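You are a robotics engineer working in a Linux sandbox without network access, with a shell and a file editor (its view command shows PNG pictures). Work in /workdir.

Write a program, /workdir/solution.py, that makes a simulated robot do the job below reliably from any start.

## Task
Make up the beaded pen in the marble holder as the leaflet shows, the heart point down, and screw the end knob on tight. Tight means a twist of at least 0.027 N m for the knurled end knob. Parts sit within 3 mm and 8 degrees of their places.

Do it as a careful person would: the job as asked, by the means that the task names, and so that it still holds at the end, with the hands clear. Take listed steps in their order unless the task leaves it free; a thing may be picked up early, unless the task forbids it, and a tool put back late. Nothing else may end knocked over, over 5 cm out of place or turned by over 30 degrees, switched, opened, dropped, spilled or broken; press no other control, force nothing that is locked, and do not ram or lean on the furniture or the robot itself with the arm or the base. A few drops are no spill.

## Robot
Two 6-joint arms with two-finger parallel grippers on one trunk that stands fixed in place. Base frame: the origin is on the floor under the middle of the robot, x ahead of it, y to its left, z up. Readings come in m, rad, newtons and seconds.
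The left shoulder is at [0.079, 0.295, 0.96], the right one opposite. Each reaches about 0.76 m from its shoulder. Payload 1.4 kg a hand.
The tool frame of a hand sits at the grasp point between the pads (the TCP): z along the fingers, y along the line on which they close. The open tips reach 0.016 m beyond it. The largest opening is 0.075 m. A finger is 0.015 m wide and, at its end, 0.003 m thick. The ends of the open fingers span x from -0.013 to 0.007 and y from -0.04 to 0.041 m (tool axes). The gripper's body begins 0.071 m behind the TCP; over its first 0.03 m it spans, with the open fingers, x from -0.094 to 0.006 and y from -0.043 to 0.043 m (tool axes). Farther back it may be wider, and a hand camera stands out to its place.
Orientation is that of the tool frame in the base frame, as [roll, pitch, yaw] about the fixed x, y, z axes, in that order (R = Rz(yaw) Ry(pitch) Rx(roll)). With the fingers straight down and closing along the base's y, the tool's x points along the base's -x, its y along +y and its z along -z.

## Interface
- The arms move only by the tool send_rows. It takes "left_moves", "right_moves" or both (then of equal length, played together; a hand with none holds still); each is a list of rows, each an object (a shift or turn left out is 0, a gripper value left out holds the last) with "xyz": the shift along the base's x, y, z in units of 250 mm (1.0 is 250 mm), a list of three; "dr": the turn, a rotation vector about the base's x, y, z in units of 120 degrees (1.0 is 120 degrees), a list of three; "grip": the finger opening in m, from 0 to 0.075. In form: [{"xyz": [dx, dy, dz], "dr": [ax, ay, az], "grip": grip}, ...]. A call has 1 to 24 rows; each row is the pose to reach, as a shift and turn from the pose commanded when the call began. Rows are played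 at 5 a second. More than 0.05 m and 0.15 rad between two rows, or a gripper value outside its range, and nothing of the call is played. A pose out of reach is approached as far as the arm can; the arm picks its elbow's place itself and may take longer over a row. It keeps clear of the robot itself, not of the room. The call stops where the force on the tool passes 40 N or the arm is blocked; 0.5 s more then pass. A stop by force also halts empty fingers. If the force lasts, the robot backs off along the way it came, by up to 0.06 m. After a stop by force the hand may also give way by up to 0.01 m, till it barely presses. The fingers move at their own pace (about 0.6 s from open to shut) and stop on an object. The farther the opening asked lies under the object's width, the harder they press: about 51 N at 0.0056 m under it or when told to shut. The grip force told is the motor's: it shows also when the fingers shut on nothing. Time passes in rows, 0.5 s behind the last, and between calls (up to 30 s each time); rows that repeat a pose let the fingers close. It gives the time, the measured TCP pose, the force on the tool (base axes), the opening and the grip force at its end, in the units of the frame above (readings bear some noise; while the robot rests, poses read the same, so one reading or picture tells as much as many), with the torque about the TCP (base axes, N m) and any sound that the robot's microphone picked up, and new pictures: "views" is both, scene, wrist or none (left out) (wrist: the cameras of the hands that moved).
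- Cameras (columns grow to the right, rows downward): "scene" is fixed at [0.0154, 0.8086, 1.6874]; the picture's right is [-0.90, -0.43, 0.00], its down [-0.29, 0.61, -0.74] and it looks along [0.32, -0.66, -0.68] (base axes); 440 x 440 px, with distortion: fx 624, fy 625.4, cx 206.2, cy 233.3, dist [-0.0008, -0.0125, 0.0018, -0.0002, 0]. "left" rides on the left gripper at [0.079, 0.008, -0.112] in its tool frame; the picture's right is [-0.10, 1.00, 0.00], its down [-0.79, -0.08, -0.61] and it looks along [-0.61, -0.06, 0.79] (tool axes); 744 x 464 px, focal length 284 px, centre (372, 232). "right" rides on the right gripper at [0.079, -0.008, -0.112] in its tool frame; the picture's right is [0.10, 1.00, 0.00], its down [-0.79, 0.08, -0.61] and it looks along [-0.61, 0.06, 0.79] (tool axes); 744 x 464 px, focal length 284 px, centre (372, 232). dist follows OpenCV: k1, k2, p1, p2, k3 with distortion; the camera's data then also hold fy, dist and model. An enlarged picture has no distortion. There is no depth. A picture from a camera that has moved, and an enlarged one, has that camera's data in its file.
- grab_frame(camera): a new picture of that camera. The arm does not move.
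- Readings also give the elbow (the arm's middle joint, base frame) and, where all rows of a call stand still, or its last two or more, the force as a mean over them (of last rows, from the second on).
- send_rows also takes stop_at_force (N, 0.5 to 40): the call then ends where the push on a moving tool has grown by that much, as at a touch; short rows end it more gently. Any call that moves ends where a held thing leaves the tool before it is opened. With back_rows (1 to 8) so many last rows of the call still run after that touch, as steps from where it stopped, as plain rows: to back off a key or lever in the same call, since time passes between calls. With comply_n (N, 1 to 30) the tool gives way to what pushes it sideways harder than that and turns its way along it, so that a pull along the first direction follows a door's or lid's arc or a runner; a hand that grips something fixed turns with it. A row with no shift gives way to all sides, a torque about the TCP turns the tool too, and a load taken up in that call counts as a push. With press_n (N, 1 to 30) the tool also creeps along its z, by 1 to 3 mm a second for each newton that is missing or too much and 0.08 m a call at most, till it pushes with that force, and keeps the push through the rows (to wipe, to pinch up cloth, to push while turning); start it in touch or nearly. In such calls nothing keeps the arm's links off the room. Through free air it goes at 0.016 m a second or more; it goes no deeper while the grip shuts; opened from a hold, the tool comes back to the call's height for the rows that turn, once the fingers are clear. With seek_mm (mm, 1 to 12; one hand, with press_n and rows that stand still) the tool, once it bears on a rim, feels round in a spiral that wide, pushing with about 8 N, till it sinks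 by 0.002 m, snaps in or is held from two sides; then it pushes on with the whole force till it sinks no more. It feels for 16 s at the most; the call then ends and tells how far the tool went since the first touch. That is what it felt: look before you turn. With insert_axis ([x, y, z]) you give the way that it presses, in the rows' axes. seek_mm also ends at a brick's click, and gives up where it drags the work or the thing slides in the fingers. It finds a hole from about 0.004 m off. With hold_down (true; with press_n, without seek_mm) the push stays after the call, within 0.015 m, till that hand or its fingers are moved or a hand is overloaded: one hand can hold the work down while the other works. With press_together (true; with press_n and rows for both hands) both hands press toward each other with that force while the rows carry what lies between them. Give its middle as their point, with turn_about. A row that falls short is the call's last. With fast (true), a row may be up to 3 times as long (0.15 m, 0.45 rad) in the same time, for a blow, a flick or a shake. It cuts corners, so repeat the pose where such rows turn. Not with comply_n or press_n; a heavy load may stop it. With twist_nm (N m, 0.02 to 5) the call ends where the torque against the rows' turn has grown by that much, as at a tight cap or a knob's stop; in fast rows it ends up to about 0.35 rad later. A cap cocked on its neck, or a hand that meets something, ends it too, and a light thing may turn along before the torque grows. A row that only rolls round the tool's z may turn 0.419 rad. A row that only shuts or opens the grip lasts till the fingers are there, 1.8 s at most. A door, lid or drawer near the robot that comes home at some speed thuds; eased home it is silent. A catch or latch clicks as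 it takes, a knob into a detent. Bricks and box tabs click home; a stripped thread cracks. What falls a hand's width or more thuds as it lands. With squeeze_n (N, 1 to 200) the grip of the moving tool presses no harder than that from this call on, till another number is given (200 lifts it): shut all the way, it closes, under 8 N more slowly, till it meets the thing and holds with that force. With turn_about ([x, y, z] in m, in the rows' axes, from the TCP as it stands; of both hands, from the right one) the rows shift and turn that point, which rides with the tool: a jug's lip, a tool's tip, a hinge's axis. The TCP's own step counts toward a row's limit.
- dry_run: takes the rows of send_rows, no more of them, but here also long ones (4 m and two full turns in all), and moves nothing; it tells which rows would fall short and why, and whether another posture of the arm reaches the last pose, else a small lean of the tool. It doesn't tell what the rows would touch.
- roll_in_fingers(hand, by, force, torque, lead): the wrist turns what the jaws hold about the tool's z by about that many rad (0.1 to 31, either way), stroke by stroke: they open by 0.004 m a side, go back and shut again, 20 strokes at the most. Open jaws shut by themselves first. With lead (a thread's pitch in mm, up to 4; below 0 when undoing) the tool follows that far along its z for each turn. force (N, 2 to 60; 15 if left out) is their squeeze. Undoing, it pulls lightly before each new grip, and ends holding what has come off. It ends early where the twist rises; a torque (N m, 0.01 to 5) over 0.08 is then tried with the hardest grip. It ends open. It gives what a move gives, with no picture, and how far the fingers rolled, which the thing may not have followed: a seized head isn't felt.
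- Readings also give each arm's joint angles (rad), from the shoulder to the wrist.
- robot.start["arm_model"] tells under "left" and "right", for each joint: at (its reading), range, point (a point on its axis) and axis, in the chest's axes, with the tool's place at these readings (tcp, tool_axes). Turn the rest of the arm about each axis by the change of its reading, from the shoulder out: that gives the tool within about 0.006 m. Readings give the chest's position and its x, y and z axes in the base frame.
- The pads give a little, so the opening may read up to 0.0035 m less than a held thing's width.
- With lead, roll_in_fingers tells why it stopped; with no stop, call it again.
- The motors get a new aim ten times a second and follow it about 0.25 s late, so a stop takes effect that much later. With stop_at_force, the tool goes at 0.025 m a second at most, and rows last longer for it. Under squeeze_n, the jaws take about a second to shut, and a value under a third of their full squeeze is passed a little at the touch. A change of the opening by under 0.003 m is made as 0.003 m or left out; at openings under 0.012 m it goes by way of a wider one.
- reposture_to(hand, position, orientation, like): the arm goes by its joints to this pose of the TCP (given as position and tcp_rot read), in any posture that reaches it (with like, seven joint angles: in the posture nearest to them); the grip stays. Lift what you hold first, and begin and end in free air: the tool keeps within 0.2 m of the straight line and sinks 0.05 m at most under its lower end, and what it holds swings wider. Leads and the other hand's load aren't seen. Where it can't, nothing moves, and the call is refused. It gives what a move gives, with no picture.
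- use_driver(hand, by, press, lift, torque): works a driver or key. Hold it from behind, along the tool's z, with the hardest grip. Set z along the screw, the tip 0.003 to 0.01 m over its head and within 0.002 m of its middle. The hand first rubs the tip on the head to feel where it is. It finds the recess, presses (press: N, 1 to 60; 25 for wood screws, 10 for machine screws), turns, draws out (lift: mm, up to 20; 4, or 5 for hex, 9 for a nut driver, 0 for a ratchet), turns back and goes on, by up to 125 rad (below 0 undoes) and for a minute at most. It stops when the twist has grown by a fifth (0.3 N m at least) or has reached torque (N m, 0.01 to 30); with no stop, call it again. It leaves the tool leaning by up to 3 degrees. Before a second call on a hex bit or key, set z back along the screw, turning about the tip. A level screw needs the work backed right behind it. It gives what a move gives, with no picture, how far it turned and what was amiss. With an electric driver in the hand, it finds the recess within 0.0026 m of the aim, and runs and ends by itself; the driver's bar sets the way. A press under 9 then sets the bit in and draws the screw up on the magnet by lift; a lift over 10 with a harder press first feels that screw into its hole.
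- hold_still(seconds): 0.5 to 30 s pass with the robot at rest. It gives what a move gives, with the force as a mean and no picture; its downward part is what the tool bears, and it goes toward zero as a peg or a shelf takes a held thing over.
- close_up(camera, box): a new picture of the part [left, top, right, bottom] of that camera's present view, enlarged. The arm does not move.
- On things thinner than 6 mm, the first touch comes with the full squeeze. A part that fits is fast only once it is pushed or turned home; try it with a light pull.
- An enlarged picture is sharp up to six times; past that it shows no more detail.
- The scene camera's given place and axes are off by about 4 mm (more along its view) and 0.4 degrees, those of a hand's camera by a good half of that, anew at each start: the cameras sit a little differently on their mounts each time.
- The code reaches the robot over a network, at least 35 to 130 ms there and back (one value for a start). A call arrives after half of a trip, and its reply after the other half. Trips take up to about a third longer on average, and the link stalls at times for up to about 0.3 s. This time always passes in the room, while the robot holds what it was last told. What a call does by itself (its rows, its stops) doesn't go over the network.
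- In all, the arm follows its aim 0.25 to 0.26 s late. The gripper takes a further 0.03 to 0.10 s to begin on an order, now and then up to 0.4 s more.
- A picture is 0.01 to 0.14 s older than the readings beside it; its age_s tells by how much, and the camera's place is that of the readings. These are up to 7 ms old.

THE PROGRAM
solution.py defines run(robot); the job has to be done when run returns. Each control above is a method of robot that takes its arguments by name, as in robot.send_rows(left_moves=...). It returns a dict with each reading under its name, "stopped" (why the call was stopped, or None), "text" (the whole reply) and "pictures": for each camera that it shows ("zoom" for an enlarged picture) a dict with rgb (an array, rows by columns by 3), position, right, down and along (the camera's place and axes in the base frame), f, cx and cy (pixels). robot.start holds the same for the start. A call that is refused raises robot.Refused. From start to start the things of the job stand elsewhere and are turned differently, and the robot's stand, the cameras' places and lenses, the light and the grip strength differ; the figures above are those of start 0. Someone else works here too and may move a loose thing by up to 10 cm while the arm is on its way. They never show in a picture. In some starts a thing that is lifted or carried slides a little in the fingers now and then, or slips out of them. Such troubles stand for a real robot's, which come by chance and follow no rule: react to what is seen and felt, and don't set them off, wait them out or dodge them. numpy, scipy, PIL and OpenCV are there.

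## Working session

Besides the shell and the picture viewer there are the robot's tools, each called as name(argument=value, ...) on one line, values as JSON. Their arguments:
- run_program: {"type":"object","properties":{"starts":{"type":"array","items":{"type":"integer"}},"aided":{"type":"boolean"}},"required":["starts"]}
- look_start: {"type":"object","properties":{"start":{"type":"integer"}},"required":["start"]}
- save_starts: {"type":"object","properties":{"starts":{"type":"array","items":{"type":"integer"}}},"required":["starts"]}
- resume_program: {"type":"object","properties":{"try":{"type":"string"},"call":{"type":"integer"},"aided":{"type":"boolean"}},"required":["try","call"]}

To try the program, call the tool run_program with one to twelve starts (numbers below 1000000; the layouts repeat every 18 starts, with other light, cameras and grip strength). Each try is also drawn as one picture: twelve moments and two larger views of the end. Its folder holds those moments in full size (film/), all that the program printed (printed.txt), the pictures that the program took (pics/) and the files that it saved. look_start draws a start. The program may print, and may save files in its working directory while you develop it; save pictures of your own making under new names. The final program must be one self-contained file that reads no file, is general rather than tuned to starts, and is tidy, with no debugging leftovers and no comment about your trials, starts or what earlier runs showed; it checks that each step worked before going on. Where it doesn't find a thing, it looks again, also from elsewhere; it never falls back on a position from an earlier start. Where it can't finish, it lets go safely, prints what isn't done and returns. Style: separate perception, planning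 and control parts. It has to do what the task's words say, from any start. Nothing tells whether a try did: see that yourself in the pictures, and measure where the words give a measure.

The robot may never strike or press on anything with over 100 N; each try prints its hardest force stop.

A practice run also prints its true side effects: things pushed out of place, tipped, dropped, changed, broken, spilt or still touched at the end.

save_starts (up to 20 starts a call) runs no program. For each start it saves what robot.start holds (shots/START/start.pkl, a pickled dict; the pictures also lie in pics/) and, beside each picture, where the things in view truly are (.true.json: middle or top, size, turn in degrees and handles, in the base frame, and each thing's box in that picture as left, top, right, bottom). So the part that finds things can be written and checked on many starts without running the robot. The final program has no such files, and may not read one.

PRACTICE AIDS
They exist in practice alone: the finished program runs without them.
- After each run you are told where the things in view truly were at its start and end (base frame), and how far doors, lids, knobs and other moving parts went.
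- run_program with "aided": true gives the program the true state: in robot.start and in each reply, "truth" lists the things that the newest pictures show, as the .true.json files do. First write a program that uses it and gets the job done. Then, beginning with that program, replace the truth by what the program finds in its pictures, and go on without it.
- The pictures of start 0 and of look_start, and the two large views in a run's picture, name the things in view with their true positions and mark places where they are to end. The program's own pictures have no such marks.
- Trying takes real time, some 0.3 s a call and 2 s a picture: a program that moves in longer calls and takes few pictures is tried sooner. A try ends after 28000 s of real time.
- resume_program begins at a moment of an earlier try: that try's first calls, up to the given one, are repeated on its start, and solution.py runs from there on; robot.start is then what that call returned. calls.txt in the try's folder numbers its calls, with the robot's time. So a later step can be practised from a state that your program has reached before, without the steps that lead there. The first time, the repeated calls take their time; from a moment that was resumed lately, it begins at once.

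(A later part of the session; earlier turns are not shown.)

```bash
cd /workdir; cat src/50_control.py src/55_crew.py src/57_screw.py
```

```text
# =============================================================================
# Control
# =============================================================================

ROW_SHIFT, ROW_TURN, ROWS_PER_CALL = 0.25, np.radians(120), 24
LEAST_GRIP = 0.8        # N; with less, there is nothing between the fingers


class JointLag:
    """Running estimate of how far each joint trails its aim: a droop, and friction against the motion."""

    def __init__(self):
        self.state = np.column_stack([np.zeros(6), np.array([3.0, 10.0, 8.0, 4.5, 5.5, 6.0]) * 1e-3])
        self.doubt = np.array([np.diag([0.005, 0.3 * friction]) ** 2 for friction in self.friction])

    @property
    def droop(self):
        return self.state[:, 0]

    @property
    def friction(self):
        return self.state[:, 1]

    def learn(self, directions, lags, travel):
        """One Kalman step from a move through free air."""
        self.doubt += np.diag([0.0007 + 0.012 * min(travel, 0.6), 0.0002 + 0.003 * min(travel, 0.6)]) ** 2
        for j in np.flatnonzero(directions):
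            slope, most = np.array([1.0, directions[j]]), max(0.015, 2 * np.sqrt(self.doubt[j, 0, 0]))
            gain = self.doubt[j] @ slope / (slope @ self.doubt[j] @ slope + 0.001 ** 2)
            self.state[j] += gain * np.clip(lags[j] - slope @ self.state[j], -most, most)
            self.doubt[j] -= np.outer(gain, slope @ self.doubt[j])
        self.state[:] = np.clip(self.state, [-0.07, 0.001], [0.07, 0.025])

    def forget(self):
        """After a stop the robot takes a new aim, which is only roughly where the arm is read to be."""
        self.doubt[:, 0, 0] = 0.015 ** 2


class Arm:
    """Moves one arm to true poses, making up for the friction and the play in its joints."""

    PLAY = np.array([2.5, 0.5, 0.0, 0.5, 1.8, 0.7]) * 1e-3      # rad by which a link trails its motor

    def __init__(self, robot, side):
        self.robot, self.side = robot, side
        self.model = ArmModel(robot.start, side)
        self.planner = Planner(self.model)
        self.joints = self.model.chain.rest.copy()
        self.read(robot.start)
        self.aim = self.motors.copy()
        self.lag = JointLag()
        self.partner = self.load = None

    def read(self, reply):
        """Take in the readings; the tool's pose refines the coarsely given joint angles."""
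        q = np.array(reply[self.side + "_joint angles"])[MOVING_JOINTS]
        p, R, jacobian = self.model.chain.jacobian(q)
        turned = Rotation.from_euler("xyz", reply[self.side + "_tcp_rot"]).as_matrix()
        slopes = np.vstack([np.eye(6), 6 * jacobian[:3], jacobian[3:]])
        misses = np.r_[np.zeros(6), 6 * (reply[self.side + "_position"] - p), rotvec(turned @ R.T)]
        self.motors = q + np.linalg.lstsq(slopes, misses, rcond=None)[0]
        self.joints = np.clip(self.joints, self.motors - self.PLAY, self.motors + self.PLAY)
        self.opening, self.grip_force = reply[self.side + "_grip_width"], reply[self.side + "_gripper_force"]

    @property
    def pose(self):
        return self.model.pose(self.joints)

    def rows_for(self, aims):
        """Rows that lead the commanded pose through the joint aims."""
        from_p, from_R = self.model.chain.pose(self.aim)
        return [{"xyz": ((p - from_p) / ROW_SHIFT).tolist(), "dr": (rotvec(R @ from_R.T) / ROW_TURN).tolist()}
                for p, R in zip(*self.model.chain.pose(aims))]

    def subdivided(self, aims):
        """The aims, with more in between where a row would be too long."""
        path = np.vstack([self.aim, aims])
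        p, R = self.model.chain.pose(path)
        counts = np.maximum(norm(np.diff(p, axis=0)) / 0.043, norm(rotvec(R[1:] @ np.swapaxes(R[:-1], 1, 2))) / 0.135)
        return np.vstack([np.linspace(a, b, 2 + int(count))[1:] for a, b, count in zip(path, path[1:], counts)])

    def send(self, aims, grip=None, **options):
        """Play joint aims, one a row, and a finger opening. Tells whether the given twist ended the move."""
        aims = self.subdivided(aims)
        while len(aims):
            batch, aims = aims[:ROWS_PER_CALL], aims[ROWS_PER_CALL:]
            rows = self.rows_for(batch)
            if grip is not None:
                rows[0]["grip"] = float(grip)
            reply = self.robot.send_rows(**{self.side + "_moves": rows}, **options)
            self.read(reply)
            self.partner.read(reply)
            fell_short = "out of reach" in reply["text"]
            self.aim, stopped = batch[-1], reply["stopped"] or "out of reach" * fell_short
            if stopped:
                self.aim = self.motors + fell_short * self.lag.droop
                self.lag.forget()
            self.feel_load()
            if "torque grew" in stopped:
                return True
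            if "left the tool" in stopped and self.load:        # it has only shifted between the pads
                rest = np.vstack([batch[1 + norm(batch - self.aim).argmin():], aims])
                aims = self.subdivided(rest) if len(rest) else rest
            elif stopped:
                raise Setback(f"the {self.side} arm did not get through: {stopped}")
        return False

    def feel_load(self):
        if self.load and (self.opening < 0.5 * self.load.width or self.grip_force < LEAST_GRIP):
            kind, self.load = self.load.kind, None
            raise Setback(f"the {kind.name} has slipped out of the fingers")
        if self.load:
            self.load.felt_as(self.opening)

    def follow(self, path, free=True, **options):
        """Run through joint vectors, leading each joint by its friction, and come to rest gently and without strain.

        A move through free air also teaches how much the arm droops here.
        """
        lead, aims, at = np.zeros(6), [self.aim], self.joints
        for q in path:
            moving = np.abs(q - at) > 0.0008
            lead, at = np.where(moving, np.sign(q - at), lead), np.where(moving, q, at)
            aims.append(np.where(lead, q + self.lag.droop + lead * (self.lag.friction + self.PLAY), self.aim))
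        last, before = aims[-1], self.motors
        creep = last - np.outer(0.6 ** np.arange(6), np.clip(last - aims[-2], -0.012, 0.012)) * 0.6
        twisted = self.send([*aims[1:-1], *creep, last, last - 0.7 * lead * self.lag.friction], **options)
        if free:
            self.lag.learn(lead, last - self.motors, np.abs(self.motors - before).max())
        return twisted

    def slopes(self, point, joints=None):
        """How each joint shifts a point that rides with the tool."""
        _, _, points, axes = self.model.forward(self.joints if joints is None else joints)
        return np.cross(axes, point - points)

    def raised(self, joints, by):
        """The posture with the tool higher by that much, through the shoulder alone."""
        return joints + np.eye(6)[SHOULDER] * by / self.slopes(self.model.pose(joints)[0], joints)[SHOULDER, 2]

    def landing(self, point, target):
        """By how much a point of the tool would miss the target if the shoulder sank, and a wrist that mends it."""
        slopes, joints = self.slopes(point), self.joints.copy()
        miss = norm(point + slopes[SHOULDER] * (target - point)[2] / slopes[SHOULDER, 2] - target)
        joints[WRIST] += np.linalg.solve(slopes[WRIST + [SHOULDER]].T, target - point)[:2]
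        return miss, joints

    def dip(self, by):
        """Lower the tool slowly by the shoulder alone, so that the other joints' friction plays no part."""
        self.follow(np.linspace(self.joints, self.raised(self.joints, -by), 2 + int(abs(by) / 0.002))[1:], free=False)

    def swing_to(self, target):
        """Run the joints straight to a posture, easing in and out."""
        p, R = self.model.pose(np.linspace(self.joints, target, 12))
        length = norm(np.diff(p, axis=0)).max() * 11
        angle = norm(rotvec(R[1:] @ np.swapaxes(R[:-1], 1, 2))).max() * 11
        count = int(np.ceil(max(length / 0.035, angle / 0.11, 1e-3)))
        shares = np.r_[0.4, np.ones(count - 1), 0.45, 0.15] if count > 2 else np.ones(count)
        self.follow(self.joints + (np.cumsum(shares) / shares.sum())[:, None] * (target - self.joints))

    def move(self, p, R, step=0.02, pivot=(0, 0, 0), **options):
        """Carry the tool to a pose, with the pivot (a point in its frame) going straight."""
        at, turned = self.pose
        start, end, swing = at + turned @ pivot, p + R @ pivot, rotvec(R @ turned.T)
        count = int(np.ceil(max(norm(end - start) / step, norm(swing) / 0.1, 1e-3)))
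        shares = np.arange(1, count + 1)[:, None] / count
        turns = rot(shares * swing) @ turned
        path, reached = self.model.joints_for(start + shares * (end - start) - turns @ pivot, turns, self.joints)
        if not reached.all():
            raise Setback(f"the {self.side} arm cannot reach there")
        return self.follow(path, **options)

    def settle(self, p, R, tolerance=0.0007, tries=4):
        """Go to a pose through free air, and correct what it is missed by."""
        for _ in range(tries):
            at, turned = self.pose
            if norm(at - p) < tolerance and norm(rotvec(turned @ R.T)) < 0.015:
                break
            self.move(p, R)

    def shift(self, by, **options):
        p, R = self.pose
        self.move(p + by, R, **options)

    def open(self, opening):
        """Set the fingers apart, which lets go of any load."""
        self.load = None
        if abs(opening - self.opening) > 0.002:
            self.send([self.aim] * 4, min(opening, FULL_OPENING))

    def shut(self, squeeze):
        """Close the fingers till they rest on something or on each other."""
        self.send([self.aim] * 7, 0.0, squeeze_n=squeeze)
        for _ in range(4):
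            before = self.opening
            self.send([self.aim] * 2)
            if before - self.opening < 0.0004:
                break

    def pinch(self, opening):
        """Close the fingers to an opening in small steps, which is gentler on a soft part than shutting them."""
        for step in np.arange(opening, self.opening - 0.002, 0.0031)[::-1]:
            with contextlib.suppress(Setback):      # a part that bounces between the fingers is reported as lost
                self.send([self.aim] * 2, step, squeeze_n=200)
        self.send([self.aim] * 3, opening)

    def view(self, picture=None):
        view = View(self.model, self.joints, self.opening, picture, (*self.partner.pose, self.partner.opening))
        view.loads = [arm.load.part(*arm.pose) for arm in (self, self.partner) if arm.load]
        return view

    def look(self):
        """A whole picture of the hand's camera."""
        return self.view(self.robot.grab_frame(camera=self.side)["pictures"][self.side])

    def zoom(self, points, margin=0.0):
        """An enlarged picture that takes in the given points, with a margin in metres around them."""
        whole = self.view()
        points = np.atleast_2d(points)
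        pixels = whole.project(points)
        extent = np.ptp(pixels, axis=0) + 2 * margin * whole.f / max(whole.depth(points).min(), 0.05)
        size = whole.size * np.clip(np.max(extent / whole.size), 1 / 6, 1)
        corner = np.clip((pixels.min(0) + pixels.max(0) - size) / 2, 0, whole.size - size)
        box = np.round(np.r_[corner, corner + size]).astype(int).tolist()
        return self.view(self.robot.close_up(camera=self.side, box=box)["pictures"]["zoom"])
class Crew:
    """Both arms, as they move and look about among the things on the table."""

    ABOVE_ALL = 0.86        # a floor to keep to while the table is unknown
    ABOVE_PEN = 0.985       # the lowest survey height once the pen may stand anywhere

    def __init__(self, robot):
        self.arms = left, right = Arm(robot, "left"), Arm(robot, "right")
        left.partner, right.partner = right, left
        self.scene = self.walls = None
        self.surveys = 0
        self.random = np.random.default_rng(0)

    @property
    def planners(self):
        return [arm.planner for arm in self.arms]

    def things(self):
        known = self.scene.obstacles() + [ground(self.scene.table)] if self.scene else [ground(self.ABOVE_ALL)]
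        return known + SURROUNDINGS

    def obstacles(self, arm):
        other = arm.partner
        return self.things() + [other.planner.as_obstacle(other.joints, other.opening, other.load)]

    def try_travel(self, arm, goal):
        """Bring an arm to a posture, round all that is in the way. Tells whether there was a route."""
        route = arm.planner.route(arm.joints, goal, self.obstacles(arm), arm.opening, arm.load)
        for joints in route or ():
            arm.swing_to(joints)
        return route is not None

    def travel(self, arm, p, R):
        goal, reached = arm.model.joints_for(p, R)
        if not (reached and self.try_travel(arm, goal)):
            arm.planner.shunned.append(goal)
            raise Setback(f"the {arm.side} arm finds no way to its work")

    def park(self, arm):
        if np.abs(arm.joints - arm.planner.parked).max() > 0.05 and not self.try_travel(arm, arm.planner.parked):
            raise Setback(f"the {arm.side} arm finds no way back")

    def rise(self, arm):
        """Lift a hand straight up till it and its load are clear of everything, or as far as it reaches."""
        p, R = arm.pose
        heights = np.arange(0.0, 0.17, 0.01)
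        joints, reached = arm.model.joints_for(p + heights[:, None] * UP, R, arm.joints)
        reached &= joints[:, ELBOW] > LEAST_BEND
        done = (arm.planner.gap(joints, self.things(), arm.opening, arm.load) > 0.01) | ~np.r_[reached[1:], False]
        if not done[0]:
            arm.shift(heights[done.argmax()] * UP, step=0.012, free=False)

    def withdraw(self):
        """Take both hands out of the work, the nearer to its parking place first."""
        for arm in self.arms:
            if not arm.load and arm.opening < 0.02:
                arm.open(arm.opening + 0.010)
            self.rise(arm)
        for arm in sorted(self.arms, key=lambda arm: norm(arm.joints - arm.planner.parked)):
            self.park(arm)

    def survey(self, with_pen):
        """Map the table afresh; the first pictures also calibrate the arms. Later surveys look from other places."""
        views, self.surveys = [], self.surveys + 1
        for arm in self.arms:
            if not arm.load:
                arm.open(FULL_OPENING)
            stray, fingers = self.random.uniform(-1, 1) * (self.surveys > 1), []
            for joints in arm.planner.survey_postures(self.ABOVE_PEN if with_pen else 0.0, stray):
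                if self.try_travel(arm, joints):
                    views.append(arm.look())
                    if self.walls is None and len(fingers) < 5:
                        fingers.append(arm.zoom(arm.pose[0] + fingertips(arm.opening) @ arm.pose[1].T, 0.012))
            if fingers:
                mend_mount(arm.model, fingers)
            self.park(arm)
        if self.walls is None:
            self.calibrate(views)
        earlier = self.scene
        self.scene = read_scene(views, self.walls, earlier and earlier.table, with_pen)
        self.scene.soundings = earlier.soundings if earlier else []

    def calibrate(self, views):
        matches = match_features(views)
        if len(matches) < 8 or calibrate([arm.model for arm in self.arms], views, matches) > 1.0:
            raise Setback("the pictures do not fit together")
        self.walls = find_leaflets(triangulate_features(views, matches))
        for arm in self.arms:
            arm.planner = Planner(arm.model)

    def inspect(self, points, margin, subject=None):
        """Enlarged pictures of a place from two sides, by one arm."""
        target = np.mean(np.atleast_2d(points), 0)
        screens = self.scene.obstacles(without=self.scene.parts + [subject])
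        for arm in sorted(self.arms, key=lambda arm: norm(arm.planner.base - target) + 0.2 * bool(arm.load)):
            self.park(arm.partner)
            views = []
            while len(views) < 2:
                options = arm.planner.viewpoints(target, arm.joints, [view.place for view in views],
                                                 self.obstacles(arm), screens, arm.opening, arm.load)
                if self.surveys > 1:
                    options = list(self.random.permutation(options[:10]))
                if not any(self.try_travel(arm, joints) for joints in options[:6]):
                    break
                views.append(arm.zoom(points, margin))
            else:
                return views
        raise Setback("no camera can get a close look")

    def watch_posts(self, worker, target, lowest):
        """Set the idle hand's camera to watch from the side, at one place after another.

        lowest is the deepest pose that the worker will take.
        """
        watcher = worker.partner
        sweep = np.array([worker.joints, worker.model.joints_for(*lowest, worker.joints)[0]])
        busy = worker.planner.as_obstacle(sweep, worker.opening, worker.load)
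        screens = self.scene.obstacles(without=self.scene.parts + [self.scene.pen])
        view = View(worker.model, sweep.mean(0), worker.opening)
        options = watcher.planner.watchpoints(target, worker.load.part(view.tcp, view.tool), view, watcher.joints,
                                              self.things() + [busy], screens)
        return (joints for joints in options[:5] if self.try_travel(watcher, joints))
class Screwing:
    """Turns the knob home in strokes, with the hand swinging round the pen.

    The joints' friction can pass for a twist. So the knob is first run down its whole thread, with pads that are
    light enough to slip on it at the end, and only then pulled tight by the twist that is felt.
    """

    THREAD = 6.3 * 2 * np.pi            # a little more than the knob can turn
    PLAY = np.radians(3)                # of each stroke, lost in the socket and the pads
    SQUEEZE, FIRM_SQUEEZE = 16, 22      # N; harder pads would wring the barrel round in its socket
    TIGHT, FIRM = 0.03, 0.04            # N m
    SEATED = 0.0175                     # at most, between the middles of the knob and the last bead
    OPENING = 0.03

    def __init__(self, crew):
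        self.crew, self.turned = crew, 0.0
        self.arm = self.first = self.last = self.pad = self.height = None

    def plan(self):
        """Choose the hand and its swing."""
        plans = [(*plan_strokes(arm.planner, self.crew.scene, arm.partner.planner.parked_obstacle), arm)
                 for arm in self.crew.arms]
        cost, turns, self.pad, self.arm = min(plans, key=lambda plan: plan[0])
        if np.isinf(cost):
            raise Setback("no hand can swing round the knob")
        self.first, self.last, self.height = turns[0], turns[-1], seat_of(KNOB, len(BEADS))

    def pose(self, R, lift=0.0):
        """The tool pose with the pads about the knob."""
        return self.crew.scene.pen.at(self.height + KNOB.grips[0][2]) + lift * UP - R @ self.pad, R

    def look(self, lift=0.0):
        """Locate the pen from both ends of the swing. Tells whether the knob is down on the beads."""
        scene, views = self.crew.scene, []
        for R in (self.last, self.first):
            self.arm.move(*self.pose(R, lift), pivot=self.pad)
            views.append(self.arm.zoom([scene.pen.at(-0.02), scene.pen.at(self.height)], 0.014))
        scene.pen, views = locate_pen(views, scene.pen, len(BEADS), Part(KNOB, scene.pen.at(self.height)), slack=0.0003)
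        scene.holder = scene.pen.at(MOUTH_LEVEL)
        knob = height_on_pen(views, scene.pen, KNOB, self.height)
        bead = height_on_pen(views, scene.pen, BEADS[-1], seat_of(BEADS[-1], len(BEADS) - 1))
        if knob is None or bead is None:
            raise Setback("the knob does not show over the beads")
        self.height = knob
        return knob - bead < self.SEATED

    def stroke(self, R, squeeze, **options):
        """Take the knob, swing to that rotation while righting the pen, and let go. Tells whether it resisted."""
        arm, scene = self.arm, self.crew.scene
        arm.move(*self.pose(self.first), pivot=self.pad)
        arm.settle(*self.pose(self.first), tolerance=0.0012, tries=3)
        arm.shut(squeeze)
        if not 0.010 < arm.opening < 0.0155:
            raise Setback("the fingers have missed the knob")
        scene.pen = standing_pen(scene.holder)
        resisted = arm.move(*self.pose(R), pivot=self.pad, free=False, **options)
        arm.open(self.OPENING)
        return resisted

    def run(self):
        self.plan()
        self.crew.park(self.arm.partner)
        self.arm.open(self.OPENING)
        self.crew.travel(self.arm, *self.pose(self.last, STANDOFF))
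        self.look(0.03)
        self.run_down()
        self.pull_tight()
        self.set_upright()

    def run_down(self):
        swing = norm(rotvec(self.last @ self.first.T)) - self.PLAY
        for count in range(1, 1 + int(np.ceil((self.THREAD - self.turned) / swing))):
            self.stroke(self.last, KNOB.squeeze)
            self.turned += swing
            if count % 6 == 0:
                self.look()

    def pull_tight(self):
        """Go on till the knob has stood the twist twice running and is seen to be down; then pull it up firmly."""
        stood = 0
        for count in range(1, 19):
            stood = stood + 1 if self.stroke(self.last, self.SQUEEZE, twist_nm=self.TIGHT) else 0
            if (stood >= 2 or count % 6 == 0) and self.look() and stood >= 2:
                self.stroke(self.last, self.FIRM_SQUEEZE, twist_nm=self.FIRM)
                return
        raise Setback("the knob does not come tight")

    def set_upright(self):
        for _ in range(4):
            self.look()
            if angle_between(self.crew.scene.pen.axis, UP) < np.radians(0.9):
                return
            self.stroke(self.first, KNOB.squeeze)
```

```bash
cd /workdir; cat src/32_survey.py
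```

```text
# =============================================================================
# Perception: what stands where on the table
# =============================================================================

CELL = 0.002
GRID = np.stack(np.meshgrid(np.arange(0.16, 0.80, CELL), np.arange(-0.46, 0.56, CELL), indexing="ij"), -1)
TABLE_HEIGHTS = np.arange(0.70, 0.785, 0.007)


def cell_of(points):
    """Index of the grid's cell at each place."""
    cells = np.round((points[..., :2] - GRID[0, 0]) / CELL).astype(int).clip(0, np.array(GRID.shape[:2]) - 1)
    return cells[..., 0], cells[..., 1]


def uncovered(view, solids=()):
    """Mask of the picture without what the hands, their loads and the given point sets cover."""
    mask = np.ones(view.size[::-1], np.uint8)
    hands = [p + piece @ R.T for p, R, opening in view.hands for piece in hand_pieces(opening)]
    loads = [(part.points[:, None] + box_points(0.012, 0.012, -0.006, 0.006)).reshape(-1, 3) for part in view.loads]
    for points in hands + loads + list(solids):
        points = points[view.depth(points) > 0.005]
        if len(points) > 2:
            corners = np.round(view.project(points)).clip(-4000, 4000).astype(np.int32)
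            cv2.fillConvexPoly(mask, cv2.convexHull(corners), 0)
    return cv2.erode(mask, np.ones((7, 7))).astype(np.float32)


def overhead(view, image, z):
    """An image of the view, laid out on the grid as if all it shows lay at height z."""
    to_world = np.column_stack([[0, CELL, 0], [CELL, 0, 0], np.r_[GRID[0, 0], z] - view.place])
    lens = np.array([[view.f, 0, view.centre[0] - 0.5], [0, view.f, view.centre[1] - 0.5], [0, 0, 1]])
    return cv2.warpPerspective(image, lens @ view.axes.T @ to_world, GRID.shape[1::-1],
                               flags=cv2.INTER_LINEAR | cv2.WARP_INVERSE_MAP)


class Mosaic:
    """Many views laid over each other on a level plane: only what lies at its height comes out sharp."""

    def __init__(self, views, solids=()):
        self.views = views
        self.masks = [uncovered(view, solids) * (view.ray(np.dstack(np.indices(view.size[::-1])[::-1]))[..., 2] < -0.1)
                      for view in views]

    def layers(self, images, z):
        for view, image, mask in zip(self.views, images, self.masks):
            yield overhead(view, image, z), overhead(view, mask, z)

    def mean(self, images, z):
        total, count = 0.0, 0.5
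        for values, weights in self.layers(images, z):
            total, count = total + values * weights, count + weights
        return total / count

    def median(self, images, z):
        """Not a number where fewer than two views see the place."""
        stack = np.sort([np.where(weights > 0.9, values, np.inf) for values, weights in self.layers(images, z)], 0)
        count = np.isfinite(stack).sum(0)
        return np.where(count > 1, np.take_along_axis(stack, np.maximum(count - 1, 0)[None] // 2, 0)[0], np.nan)

    def colour(self, name, z):
        return self.mean([likeness(view, name) for view in self.views], z)


def blur(image, metres):
    return cv2.GaussianBlur(image, None, metres / CELL)


def peaks(responses, heights, least, apart=0.012):
    """Places where a stack of grid images has its local maxima, strongest first, as (strength, point)."""
    responses = np.array(responses)
    best = responses.max(0)
    cells = np.argwhere((best == ndimage.maximum_filter(best, int(2 * apart / CELL))) & (best > least))
    found = [(float(best[i, j]), np.r_[GRID[i, j], heights[responses[:, i, j].argmax()]]) for i, j in cells]
    return sorted(found, key=lambda peak: -peak[0])


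def balance_white(mosaic):
    """Take the table, which fills most of what lies under the hands, as grey."""
    for model in {view.model for view in mosaic.views}:
        samples = []
        for view, mask in zip(mosaic.views, mosaic.masks):
            if view.model is model:
                rows, columns = np.nonzero(mask[::8, ::8])
                places = view.at_height(8 * np.column_stack([columns, rows]), TABLE_HEIGHTS.mean())
                central = (np.abs(places[:, 0] - 0.47) < 0.11) & (np.abs(places[:, 1] - 0.05) < 0.25)
                samples.append(chroma(cv2.blur(view.rgb, (5, 5))[::8, ::8][rows, columns][central]))
        samples = np.vstack(samples)
        model.white = np.median(samples, 0)
        for radius in (0.12, 0.06, 0.04):
            model.white = np.median(samples[norm(samples - model.white) < radius], 0)
    for view in mosaic.views:
        view.update()


def find_blobs(mosaic, colour, heights, least=0.07):
    """Bead-sized spots of a colour."""
    layers = [mosaic.colour(colour, z) for z in heights]
    return peaks([blur(layer, 0.004) - blur(layer, 0.011) for layer in layers], heights, least)


def find_sockets(mosaic, heights):
    """Small dark spots in the middle of an even, pale disc."""
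    images = [np.log(view.rgb.mean(2, dtype=np.float32) + 10) for view in mosaic.views]
    images = [image - np.median(image) for image in images]
    radii = CELL * norm(np.dstack(np.indices((31, 31))) - 15.0)
    ring = ((radii > 0.011) & (radii < 0.030)).astype(np.float32)
    ring /= ring.sum()
    responses = []
    for z in heights:
        layer = mosaic.mean(images, z)
        around = cv2.filter2D(layer, -1, ring)
        uneven = np.sqrt(np.maximum(cv2.filter2D(layer ** 2, -1, ring) - around ** 2, 0))
        responses.append(around - blur(layer, 0.002) - 2 * uneven + 0.5 * np.minimum(around, 0))
    return peaks(responses, heights, 0.05, apart=0.04)


def find_pink_bars(mosaic, heights):
    """Places and headings of pink bars as long as the barrel's body, most likely first."""
    angles = np.radians(np.arange(0, 180, 10))
    offsets = CELL * (np.dstack(np.indices((51, 51))) - 25.0)
    best, turned = [], []
    for z in heights:
        layer, responses = mosaic.colour("pink", z), []
        for angle in angles:
            along, across = (np.abs(offsets @ level(a)[:2]) for a in (angle, angle + np.pi / 2))
            bar = (along < 0.035) & (across < 0.005)
            around = (along < 0.048) & (across < 0.016) & ~((along < 0.036) & (across < 0.008))
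            kernel = bar / bar.sum() - 1.5 * around / around.sum()
            responses.append(cv2.filter2D(layer, -1, kernel.astype(np.float32)))
        best.append(np.max(responses, 0))
        turned.append(angles[np.argmax(responses, 0)])
    return [(strength, point, turned[np.argmin(np.abs(heights - point[2]))][cell_of(point)])
            for strength, point in peaks(best, heights, 0.12, apart=0.04)]


def find_leaflets(cloud):
    """The leaning planes on which most of the high features lie."""
    points = cloud[(cloud[:, 2] > TABLE_HEIGHTS[-1]) & (norm(cloud[:, :2]) < 1.1)]
    random, walls = np.random.default_rng(0), []
    while len(points) >= 25 and len(walls) < 3:
        a, b, c = points[random.integers(len(points), size=(3, 1500))]
        normals = unit(np.cross(b - a, c - a))
        normals *= -np.sign(np.sum(normals[:, :2] * a[:, :2], 1, keepdims=True))
        near = np.abs(points @ normals.T - np.sum(normals * a, 1)) < 0.003
        votes = near.sum(0) * (normals[:, 2] > 0.15) * (normals[:, 2] < 0.6)
        if votes.max() < 25:
            break
        inliers = points[near[:, votes.argmax()]]
        middle = inliers.mean(0)
        normal = np.linalg.svd(inliers - middle, full_matrices=False)[2][2]
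        normal *= np.sign(normal[2])
        along = unit(np.cross(normal, UP))
        low, high = np.percentile((inliers - middle) @ along, [1, 99])
        if high - low > 0.08 and np.ptp(inliers[:, 2]) > 0.05:
            walls.append(Wall(middle + (low + high) / 2 * along, normal, (high - low) / 2 + 0.05))
        points = points[np.abs((points - middle) @ normal) > 0.012]
    return walls


def patches(mask, least_area):
    """A mask for each connected patch of a mask."""
    labels, count = ndimage.label(mask)
    sizes = np.bincount(labels.ravel())[1:] * CELL ** 2
    return [labels == k + 1 for k in range(count) if sizes[k] > least_area]


def footprint(points):
    """The smallest rectangle round level points: middle, heading of its long side, and size."""
    middle, size, angle = cv2.minAreaRect((points[:, :2] * 1000).astype(np.float32))
    return np.array(middle) / 1000, np.radians(angle + 90 * (size[1] > size[0])), np.sort(size)[::-1] / 1000


def without_specks(mask, metres):
    cells = int(metres / CELL) | 1
    return cv2.morphologyEx(mask.astype(np.uint8), cv2.MORPH_OPEN,
                            cv2.getStructuringElement(cv2.MORPH_ELLIPSE, (cells, cells))) > 0


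def map_table(mosaic, table, walls):
    """Mask of the bare table on the grid, and blocks for the wooden and the tall things on it."""
    tints = np.array([chroma(cv2.blur(view.rgb, (3, 3))) - view.model.white for view in mosaic.views], np.float32)
    brightness = [view.rgb.max(2).astype(np.float32) for view in mosaic.views]

    def tint_at(z):
        """The two chroma layers, and where they are seen and show the table's grey."""
        layers = [mosaic.median(np.ascontiguousarray(tints[..., k]), z) for k in (0, 1)]
        smooth = [blur(np.nan_to_num(layer), 0.002) for layer in layers]
        return *smooth, np.isfinite(layers[0]), (np.hypot(*smooth) < 0.055) & (mosaic.median(brightness, z) < 235)

    warm, yellow, seen, grey = tint_at(table + 0.005)
    cells = np.dstack([GRID, np.full(GRID.shape[:2], table)])
    before_walls = np.all([seen] + [wall.gap(cells) > 0 for wall in walls], 0)
    bare = without_specks(before_walls & grey, 0.010)
    labels, _ = ndimage.label(bare)
    bare = labels == np.bincount(labels[bare]).argmax()
    on_table = np.zeros(bare.shape, np.uint8)
    cv2.fillConvexPoly(on_table, cv2.convexHull(np.argwhere(bare)[:, ::-1].astype(np.int32)), 1)
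    on_table = (cv2.erode(on_table, np.ones((5, 5))) > 0) & before_walls
    wood = on_table & (yellow > 0.2) & (warm > 0.1)
    blocks = []
    for patch in patches(without_specks(wood, 0.006), 0.0006):
        blocks += wooden_blocks(mosaic.views, GRID[patch], table)
    pale = on_table & ~bare & ~ndimage.binary_dilation(wood, iterations=3)
    pale &= ~without_specks(tint_at(table + 0.022)[3], 0.010)       # less the table that its height hides
    for patch in patches(without_specks(pale, 0.040), 0.003):
        rim = ndimage.binary_dilation(patch, iterations=10) & ~ndimage.binary_dilation(patch, iterations=5)
        if np.mean(on_table[rim] | ~before_walls[rim]) < 0.75:      # floor that shows beyond the table's edge
            continue
        blocks += pale_blocks(mosaic, GRID[patch], table)
    return bare, blocks


def pale_blocks(mosaic, points, table):
    """The pieces of the tape dispenser if the patch has its size and its blade, else a block as high as all of it."""
    middle, yaw, size = footprint(points)
    if np.abs(size - DISPENSER_SIDE).max() < 0.014:
        pink = ndimage.maximum_filter(mosaic.colour("pink", table + 0.024), 7)
        turns = spin(yaw + np.arange(4) * np.pi / 2)
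        blades = [np.mean(pink[cell_of(middle + (DISPENSER_BLADE @ R.T)[:, :2])]) for R in turns]
        if max(blades) > 0.1 + 2 * sorted(blades)[-2]:
            R = turns[np.argmax(blades)]
            return [Block(middle + (corners @ R.T)[:, :2], margin, table + top) for corners, margin, top in DISPENSER]
    return [Block(middle + (box_points(*size, 0, 0)[:4] @ spin(yaw).T)[:, :2], 0.009, table + DISPENSER_HEIGHT)]


def wooden_blocks(views, points, table):
    """The bead board with its pegs if the patch has that shape, else a block as high as the pen rest."""
    middle, yaw, size = footprint(points)
    if size[1] > 0.08:
        fit = fit_outline((("wood", BOARD),), views[::2], np.r_[middle, table], spin(yaw),
                          spread_about(np.eye(3), [0.01, 0.01, 0.002], [0.002, 0.002, 0.05]), slack=0.002)
        if fit.support > 0.4:
            slab, pegs = (fit.p + shape @ fit.R.T for shape in (BOARD[4:], BOARD_PEGS))
            return [Block(slab, 0.0, slab[:, 2].mean())] + [Block(peg, 0.0025, peg[2]) for peg in pegs]
    corners = box_points(*size, 0, 0)[:4] @ spin(yaw).T
    return [Block(middle + corners[:, :2], 0.0, table + REST_HEIGHT)]


def clear_of(walls, found, by):
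    return [item for item in found if all(wall.gap(item[1]) > by for wall in walls)]


def guess_table_height(mosaic, walls):
    """From where the coloured beads come out sharp; some may lie on the board."""
    feet = []
    for kind in (PURPLE, GREEN, HEART):
        blobs = clear_of(walls, find_blobs(mosaic, kind.colour, TABLE_HEIGHTS + kind.height / 2), 0.0)
        feet += [point[2] - kind.height / 2 for _, point in blobs[:1]]
    return float(np.median(feet)) if feet else float(TABLE_HEIGHTS.mean())


def find_holder(mosaic, table, walls, with_pen):
    """The socket's mouth, found by the pink barrel in it or else as a dark spot; and whether the pen is in."""
    if with_pen:
        posts = clear_of(walls, find_blobs(mosaic, "pink", table + HOLDER_HEIGHT + np.array([0.015, 0.03]), 0.25), 0.03)
        if posts:
            return np.r_[posts[0][1][:2], table + HOLDER_HEIGHT], True
    sockets = clear_of(walls, find_sockets(mosaic, table + HOLDER_HEIGHT + np.arange(-0.012, 0.009, 0.004)), 0.035)
    if not sockets:
        raise Setback("the marble holder is not to be seen")
    return sockets[0][1], False


def sight_parts(mosaic, scene):
    """Where the loose parts seem to lie, the likeliest of each colour first."""
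    heights = scene.table + np.arange(0.002, 0.024, 0.005)
    tall = [block for block in scene.blocks if block.top > scene.table + REST_HEIGHT + 0.01]

    def on_table(found):
        found = clear_of(scene.walls, found, 0.0)
        return [item for item in found if norm((item[1] - scene.holder)[:2]) > HOLDER_RADIUS]

    parts = []
    if not scene.pen:
        bars = on_table(find_pink_bars(mosaic, heights[1::3]))
        bars.sort(key=lambda bar: 0.4 * any(block.aside(bar[1]) < 0.01 for block in tall) - bar[0])
        parts += [Part(BARREL, point, spin(yaw) @ rot(ON_SIDE)) for _, point, yaw in bars[:2]]
    for kind, most in ((PURPLE, 2), (GREEN, 2), (HEART, 2), (KNOB, 6)):
        blobs = on_table(find_blobs(mosaic, kind.colour, heights, 0.12))[:most]
        parts += [Part(kind, point) for strength, point in blobs if strength > 0.45 * blobs[0][0]]
    return parts


def read_scene(views, walls, table=None, with_pen=False):
    """What the survey pictures show. The table's height is worked out unless it is given."""
    mosaic = Mosaic(views)
    if table is None:
        balance_white(mosaic)
    holder, with_pen = find_holder(mosaic, table or guess_table_height(mosaic, walls), walls, with_pen)
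    scene = Scene(table or holder[2] - HOLDER_HEIGHT, walls, holder=holder)
    solids = [holder + HOLDER]
    if with_pen:
        scene.pen = standing_pen(holder)
        solids.append(holder + turned_solid([(16, 0), (16, 140)]))
    mosaic = Mosaic(views, solids)
    scene.bare, scene.blocks = map_table(mosaic, scene.table, walls)
    scene.parts = sight_parts(mosaic, scene)
    return scene
```

```bash
cd /workdir; cat src/30_fit.py; cat dev/q10.py; cat dev/rec.py | head -80
```

```text
# =============================================================================
# Perception: fitting a part's outline
# =============================================================================

CHROMAS = {"purple": (0.20, -0.38), "green": (-0.36, 0.22), "red": (1.0, -0.22), "pink": (0.45, -0.15),
           "wood": (0.25, 0.40)}


def chroma(rgb):
    """Log ratios red to green and green to blue, which shading leaves alone."""
    logs = np.log(np.asarray(rgb, np.float32) + 10)
    return logs[..., :2] - logs[..., 1:]


def likeness(view, colour):
    """For each pixel, from 0 to 1, how much it has the colour."""
    if colour == "dark" and colour not in view.cache:
        view.cache[colour] = np.clip(np.log(160 / (view.rgb.max(2).astype(np.float32) + 1)), 0, 1.2)
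    if colour not in view.cache:
        warm, yellow = np.moveaxis(chroma(view.rgb) - view.model.white, -1, 0)
        if colour == "gold":
            value = (yellow - 0.33 - 1.5 * np.maximum(np.abs(warm - 0.22) - 0.15, 0)) / 0.35
        else:
            x, y = np.array(CHROMAS[colour]) / np.sum(np.square(CHROMAS[colour]))
            along, across = x * warm + y * yellow, np.abs(x * yellow - y * warm)
            value = (along - 1.2 * np.maximum(across - 0.15, 0) - 0.2) / 0.5
            if colour == "pink":
                value = np.minimum(value, (2.0 - along) / 0.4)
        value = np.clip(value, 0, 1).astype(np.float32)
        view.cache[colour] = with_glints(view, value) if colour == "gold" else value
    return view.cache[colour]


def with_glints(view, metal):
    """The likeness of a metal, with the narrow white glints on it filled in."""
    def disc(angle):
        return cv2.getStructuringElement(cv2.MORPH_ELLIPSE, (int(angle * view.f) | 1,) * 2)

    glints = cv2.morphologyEx((view.rgb[..., :2].min(2) > 235).astype(np.uint8), cv2.MORPH_TOPHAT, disc(0.016))
    beside = cv2.dilate((metal > 0.6).astype(np.uint8), disc(0.026))
    return cv2.morphologyEx(np.maximum(metal, glints & beside), cv2.MORPH_CLOSE, disc(0.006))


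def hidden(view, points, solids):
    """Whether one of the convex solids, given by their face planes, lies between the camera and each point."""
    covered = np.zeros(len(points), bool)
    for planes in solids:
        start = planes[:, :3] @ view.place + planes[:, 3]
        rate = (points - view.place) @ planes[:, :3].T
        crossing = -start / np.where(np.abs(rate) < 1e-9, 1e-9, rate)
        enters = np.where(rate < 0, crossing, 0).max(1)
        leaves = np.where(rate >= 0, crossing, 1).min(1)
        covered |= np.maximum(enters, 0) < np.minimum(leaves, 1)
    return covered


def hand_solids(view):
    """Face planes of the hands as they stood when the picture was taken."""
    if "hands" not in view.cache:
        view.cache["hands"] = [ConvexHull(p + piece @ R.T).equations - [0, 0, 0, 0.0004]
                               for p, R, opening in view.hands for piece in hand_pieces(opening)]
    return view.cache["hands"]


def outline(view, pieces, p, R):
    """Samples along the visible outline of each piece: colour, points, pixels and outward normals.

    A piece without a colour only hides others.
    """
    placed = [p + points @ R.T for _, points in pieces]
    distances = [norm(points.mean(0) - view.place) for points in placed]
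    rims = []
    for points in placed:
        pixels = view.project(points)
        order = cv2.convexHull(pixels.astype(np.float32), returnPoints=False).ravel()
        sides = np.roll(pixels[order], -1, 0) - pixels[order]
        rims.append((points[order], pixels[order], sides, unit(sides[:, ::-1] * [1, -1])))
    samples = []
    for k, ((colour, _), (corners, pixels, sides, normals)) in enumerate(zip(pieces, rims)):
        if colour is None:
            continue
        ends = np.r_[0, np.cumsum(norm(sides))]
        count = int(np.clip(ends[-1] / 4, 24, 500))
        at = (np.arange(count) + 0.5) / count * ends[-1]
        side = np.clip(np.searchsorted(ends, at) - 1, 0, len(sides) - 1)
        share = ((at - ends[side]) / np.maximum(np.diff(ends)[side], 1e-9))[:, None]
        points = corners[side] + share * (np.roll(corners, -1, 0) - corners)[side]
        seen = view.project(points)
        keep = view.inside(seen, 3) & (view.depth(points) > 0.03)
        for other, (_, other_pixels, _, other_normals) in enumerate(rims):
            if other != k and (pieces[other][0] == colour or distances[other] < distances[k]):
                keep &= (seen @ other_normals.T - np.sum(other_pixels * other_normals, 1)).max(1) > 1.0
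        if colour != "dark":
            keep[keep] = ~hidden(view, points[keep], hand_solids(view))
        if keep.any():
            samples.append((colour, points[keep], seen[keep], normals[side][keep]))
    return samples


def bulk_in_sight(view, part):
    """How well the visible outline of a held part fixes it sideways, even if it sits a little deeper in the fingers."""
    deeper = part.p - 0.002 * view.other_hand[1][:, 2]
    sideways = unit(view.project(deeper + 0.001 * np.cross(view.place - deeper, UP)) - view.project(deeper))
    samples = outline(view, part.kind.pieces, deeper, part.R)
    facing = np.concatenate([[0.0]] + [normals @ sideways for *_, normals in samples])
    return norm(facing) + 0.5 * min(norm(facing.clip(0)), norm(facing.clip(None, 0))) + 0.1 * min(len(facing), 24)


def find_steps(view, image, pixels, normals, reach, window):
    """Along each normal: how far off the image falls most clearly, and by how much. Lengths are in pixels."""
    step = max(0.5, min(reach, window) / 6)
    half, span = int(np.ceil(reach / step)), max(2, int(round(window / step)))
    offsets = (np.arange(-half - span, half + span) + 0.5) * step
    values = view.sample(image, pixels[:, None] + offsets[:, None] * normals[:, None])
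    sums = np.hstack([np.zeros((len(values), 1)), np.cumsum(values, 1)])
    falls = (2 * sums[:, span:-span] - sums[:, :-2 * span] - sums[:, 2 * span:]) / span
    places = np.arange(-half, half + 1) * step
    best = np.clip(np.argmax(falls * (1 - 0.4 * (places / places[-1]) ** 2), 1), 1, 2 * half - 1)
    before, peak, after = (falls[np.arange(len(falls)), best + k] for k in (-1, 0, 1))
    between = np.clip(0.5 * (after - before) / np.maximum(2 * peak - before - after, 1e-3), -1, 1)
    return places[best] + between * step, peak


def best_displacement(view, pieces, p, R, reach):
    """The camera's displacement, within about reach, at which the outline finds most of its colour edge."""
    scale = view.f / max(view.depth(p), 0.05)
    steps = np.arange(-reach, reach + 1e-6, 0.0005) * scale
    shifts = np.stack(np.meshgrid(steps, steps), -1).reshape(-1, 1, 2)
    scores, count = np.zeros(len(shifts)), 0
    for colour, _, pixels, normals in outline(view, pieces, p, R):
        image = cv2.GaussianBlur(likeness(view, colour), None, 0.0003 * scale)
        every = max(1, len(pixels) // 40)
        inner, outer = (view.sample(image, shifts + (pixels + side * 0.0006 * scale * normals)[::every])
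                        for side in (-1, 1))
        scores += every * np.clip(inner - 2 * outer, -0.2, 0.5).sum(1)
        count += len(pixels)
    shift = shifts[np.argmax(scores - 0.04 * count * (norm(shifts[:, 0]) / steps[-1]) ** 2), 0]
    return p - view.place - norm(p - view.place) * view.ray(view.project(p) + shift)


def spill(view, pieces, p, R):
    """The share of the outline beyond which the part's colour goes on."""
    beyond = [view.sample(likeness(view, colour),
                          (pixels + 0.0015 * view.f / view.depth(points)[:, None] * normals)[None])[0] > 0.5
              for colour, points, pixels, normals in outline(view, pieces, p, R)]
    return float(np.mean(np.concatenate(beyond))) if beyond else 0.0


@dataclass
class Fit:
    p: np.ndarray
    R: np.ndarray
    support: float          # share of the visible outline that the pictures bear out
    supports: list          # the same for each picture
    views: list             # the pictures, displaced so that they agree


def information(axes, spread):
    """Information matrix of a vector that is known to these spreads along the given axes."""
    return axes @ np.diag(np.broadcast_to(spread, 3) ** -2.0) @ axes.T


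def spread_about(axes, shift, turn):
    """Information matrix of a pose that is known to these shifts and turns along the given axes."""
    return block_diag(information(axes, shift), information(axes, turn))


def fit_outline(pieces, views, p, R, prior, reach=0.006, slack=0.001, anchor=None):
    """Move a guessed pose till the part's outline lies on its colour edges in all the pictures.

    prior is the guess's information matrix. Each camera may be out of place by about slack, and by more along its
    line of sight to the anchor. Blur and shading may make the part look a little fatter or leaner in each picture.
    """
    guess_p, guess_R, swell = p, R, 0.0002
    flaws = np.array([(*best_displacement(view, pieces, p, R, reach), 0.0) for view in views])
    for view, spread in zip(views, np.broadcast_to(slack, len(views))):
        camera = (information(np.eye(3), spread) if anchor is None
                  else information(frame_around(anchor - view.place), [spread, spread, 0.004]))
        prior = block_diag(prior, camera, swell ** -2)
    for search in (0.002, 0.002, 0.0016, 0.0012, 0.001, 0.0008, 0.0008):
        normal, pull = prior.copy(), -prior @ np.r_[p - guess_p, rotvec(R @ guess_R.T), flaws.ravel()]
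        agreeing, seen = np.zeros(len(views)), np.zeros(len(views))
        for k, view in enumerate(views):
            scale, moved = view.f / max(view.depth(p), 0.05), view.displaced(flaws[k, :3])
            for colour, points, _, normals in outline(view, pieces, p, R):
                pixels = moved.project(points) + flaws[k, 3] * scale * normals
                misses, falls = find_steps(view, likeness(view, colour), pixels, normals,
                                           max(search * scale, 2.5), max(0.0008 * scale, 1.5))
                local = (points - moved.place) @ view.axes
                along = np.column_stack([normals, -np.sum(normals * local[:, :2], 1) / local[:, 2]])
                along = along @ view.axes.T * view.f / local[:, 2:]
                slopes = np.zeros((len(points), len(pull)))
                slopes[:, :6] = np.hstack([along, np.cross(points - p, along)])
                slopes[:, 6 + 4 * k:9 + 4 * k], slopes[:, 9 + 4 * k] = -along, scale
                tolerance = max(0.3 * search * scale, 1.0)
                weights = np.clip((falls - 0.15) / 0.4, 0, 1) / (1 + (misses / tolerance) ** 2) ** 2
                weights /= 5 * max(0.00015 * scale, 0.8) ** 2
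                normal += (slopes.T * weights) @ slopes
                pull += slopes.T @ (weights * misses)
                agreeing[k] += np.sum((falls > 0.25) & (np.abs(misses) < max(0.0005 * scale, 1.3)))
                seen[k] += len(points)
        change = np.linalg.solve(normal, pull)
        p, R, flaws = p + change[:3], rot(change[3:6]) @ R, flaws + change[6:].reshape(-1, 4)
        flaws[:, 3] = np.clip(flaws[:, 3], -2 * swell, 2 * swell)
    supports = agreeing / np.maximum(seen, 12)
    support = float(np.average(supports, weights=np.minimum(seen, 30) + 1e-6))
    return Fit(p, R, support, list(supports), [view.displaced(flaw[:3]) for view, flaw in zip(views, flaws)])
from rec import *
import lib
def scores(r,n):
    V,a,k,T=call(r,n,'identify');out=[]
    for guess,ys in resting_guesses(a[0]):
        fit=fit_outline(guess.kind.pieces,V,guess.p,guess.R,spread_about(np.eye(3),0.006,[0.015,0.015,ys]),reach=0.010,slack=0.0005)
        out.append((fit,guess))
    return V,out,T
if __name__=='__main__':
    V,out,T=scores('47.110',75)
    for f,g in out: print(mm(f.p),dg(heading(f.R[:,2])),np.round(f.supports,2))
    b=[max(out[i:i+5],key=lambda o:o[0].support)[0] for i in (0,5)]
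    ims=[over(v,[(BARREL.pieces,f.p,f.R)]) for f in b for v in f.views]+[up(cv2.cvtColor((likeness(V[0],c)*255).astype(np.uint8),cv2.COLOR_GRAY2BGR)) for c in ('pink','gold')]
    sheet(ims,scale=0.8,cols=2)
from devrun import *
import glob
def run_dir(r): return '/workdir/runs/%03d_start%s'%(int(r.split('.')[0]),r.split('.')[1]) if '.' in str(r) else glob.glob('/workdir/runs/%03d_*'%int(r))[0]
def fill(d,v):
    for dd in [d]+sorted(glob.glob('/workdir/runs/*_'+d.split('_')[-1]),reverse=True):
        f=dd+'/v/%d.png'%v.n
        if os.path.exists(f) and dd<=d: v.rgb=cv2.imread(f)[...,::-1].copy();return v
def view(r,n):
    d=run_dir(r);v,T=pickle.load(open(d+'/v/%d.pkl'%n,'rb'));return fill(d,v),T
def call(r,n,name):
    d=run_dir(r);f=sorted(glob.glob(d+'/c/%d_%s_*.pkl'%(n,name)),key=lambda f:int(f.split('_')[-1][:-4]))[0]
    V,a,k,T=pickle.load(open(f,'rb'));V=[fill(d,v) for v in V]
    if name=='locate_load' and int(os.path.basename(d)[:3])<38:
        key=(d,V[0].model.side)
        if key not in OWN and a[0].kind is not BARREL: OWN[key]=(fit_fingers(V[0],V[0].hands[0]).views[0].place-V[0].place)@V[0].axes*[1,1,0]
        if key in OWN: V[0]=V[0].displaced(V[0].axes@OWN[key])
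    return V,a,k,T
OWN={}
def calls(r,name):
    return sorted({int(os.path.basename(f).split('_')[0]) for f in glob.glob(run_dir(r)+'/c/*_%s_*.pkl'%name)})
def over(v,items,like=None):
    im=None
    for pieces,p,R in items: im=draw(v,pieces,p,R,im=im,like=like)
    if im is None: im=v.rgb[...,::-1].copy()
    im=up(im);cv2.putText(im,str(v.n),(4,14),0,0.5,(0,255,255));return im
if __name__=='__main__':
    r=sys.argv[1];ims=[]
    for a in sys.argv[2:]:
        n,name=(a.split(':')+['view'])[:2];n=int(n)
        if name=='view': ims.append(over(view(r,n)[0],[]));continue
        if name=='load':
            V,a,k,T=call(r,n,'locate_load');p,V=locate_load(V,*a);ims+=[over(v,[(p.kind.pieces,p.p,p.R)]) for v in V]
        if name=='pen':
            V,a,k,T=call(r,n,'locate_pen');p,V=locate_pen(V,*a,**k);ims+=[over(v,[(pen_pieces(a[1]),p.p,p.R)]) for v in V]
        if name in('id','re'):
            V,a,k,T=call(r,n,'identify' if name=='id' else 'relocate');p=(identify if name=='id' else relocate)(V,*a) or a[0];ims+=[over(v,[(p.kind.pieces,p.p,p.R)]) for v in (V if name=='id' else V[-1:])]
    sheet(ims,scale=float(os.environ.get('S',1)),cols=int(os.environ.get('C',2)))
```

```bash
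cd /workdir/dev; export OMP_NUM_THREADS=1; python3 q10.py; cat ed.py; ls ../runs | tail -40 | tr '\n' ' '
```

```text
[532.8 285.2 752.3] 118.7 [0.7 0.6]
[532.4 285.1 752.3] 119.2 [0.7 0.7]
[531.9 285.  752.5] 119.8 [0.7 0.8]
[531.7 284.9 752.6] 120.3 [0.7 0.8]
[531.4 284.4 752.3] 121.3 [0.5 0.7]
[561.1 233.8 752.5] -60.9 [0.7 0.6]
[561.3 233.7 752.4] -60.6 [0.8 0.7]
[561.7 233.7 752. ] -59.7 [0.9 0.7]
[561.7 233.9 752.1] -59.6 [0.8 0.6]
[561.8 233.9 752.1] -59.4 [0.8 0.6]
def sub(f,a,b,n=1):
    f='/workdir/src/'+f.replace('.py','')+'.py' if '/' not in f else f
    s=open(f).read();assert s.count(a)>=1,(f,a);open(f,'w').write(s.replace(a,b) if n==0 else s.replace(a,b,n))
def between(f,a,b,new):
    f='/workdir/src/'+f.replace('.py','')+'.py' if '/' not in f else f
    s=open(f).read();i=s.index(a);j=len(s) if b is None else s.index(b,i);open(f,'w').write(s[:i]+new+s[j:])
042_start74 042_start75 042_start77 042_start79 042_start81 042_start82 042_start84 043_start79 044_start72 044_start76 044_start78 044_start80 044_start85 044_start86 044_start88 044_start89 044_start91 044_start92 044_start95 044_start97 045_start91 046_start106 046_start109 046_start110 046_start111 046_start112 046_start113 046_start114 046_start115 046_start116 046_start117 046_start118 046_start119 047_start106 047_start110 047_start111 047_start112 047_start114 047_start115 047_start117 
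```

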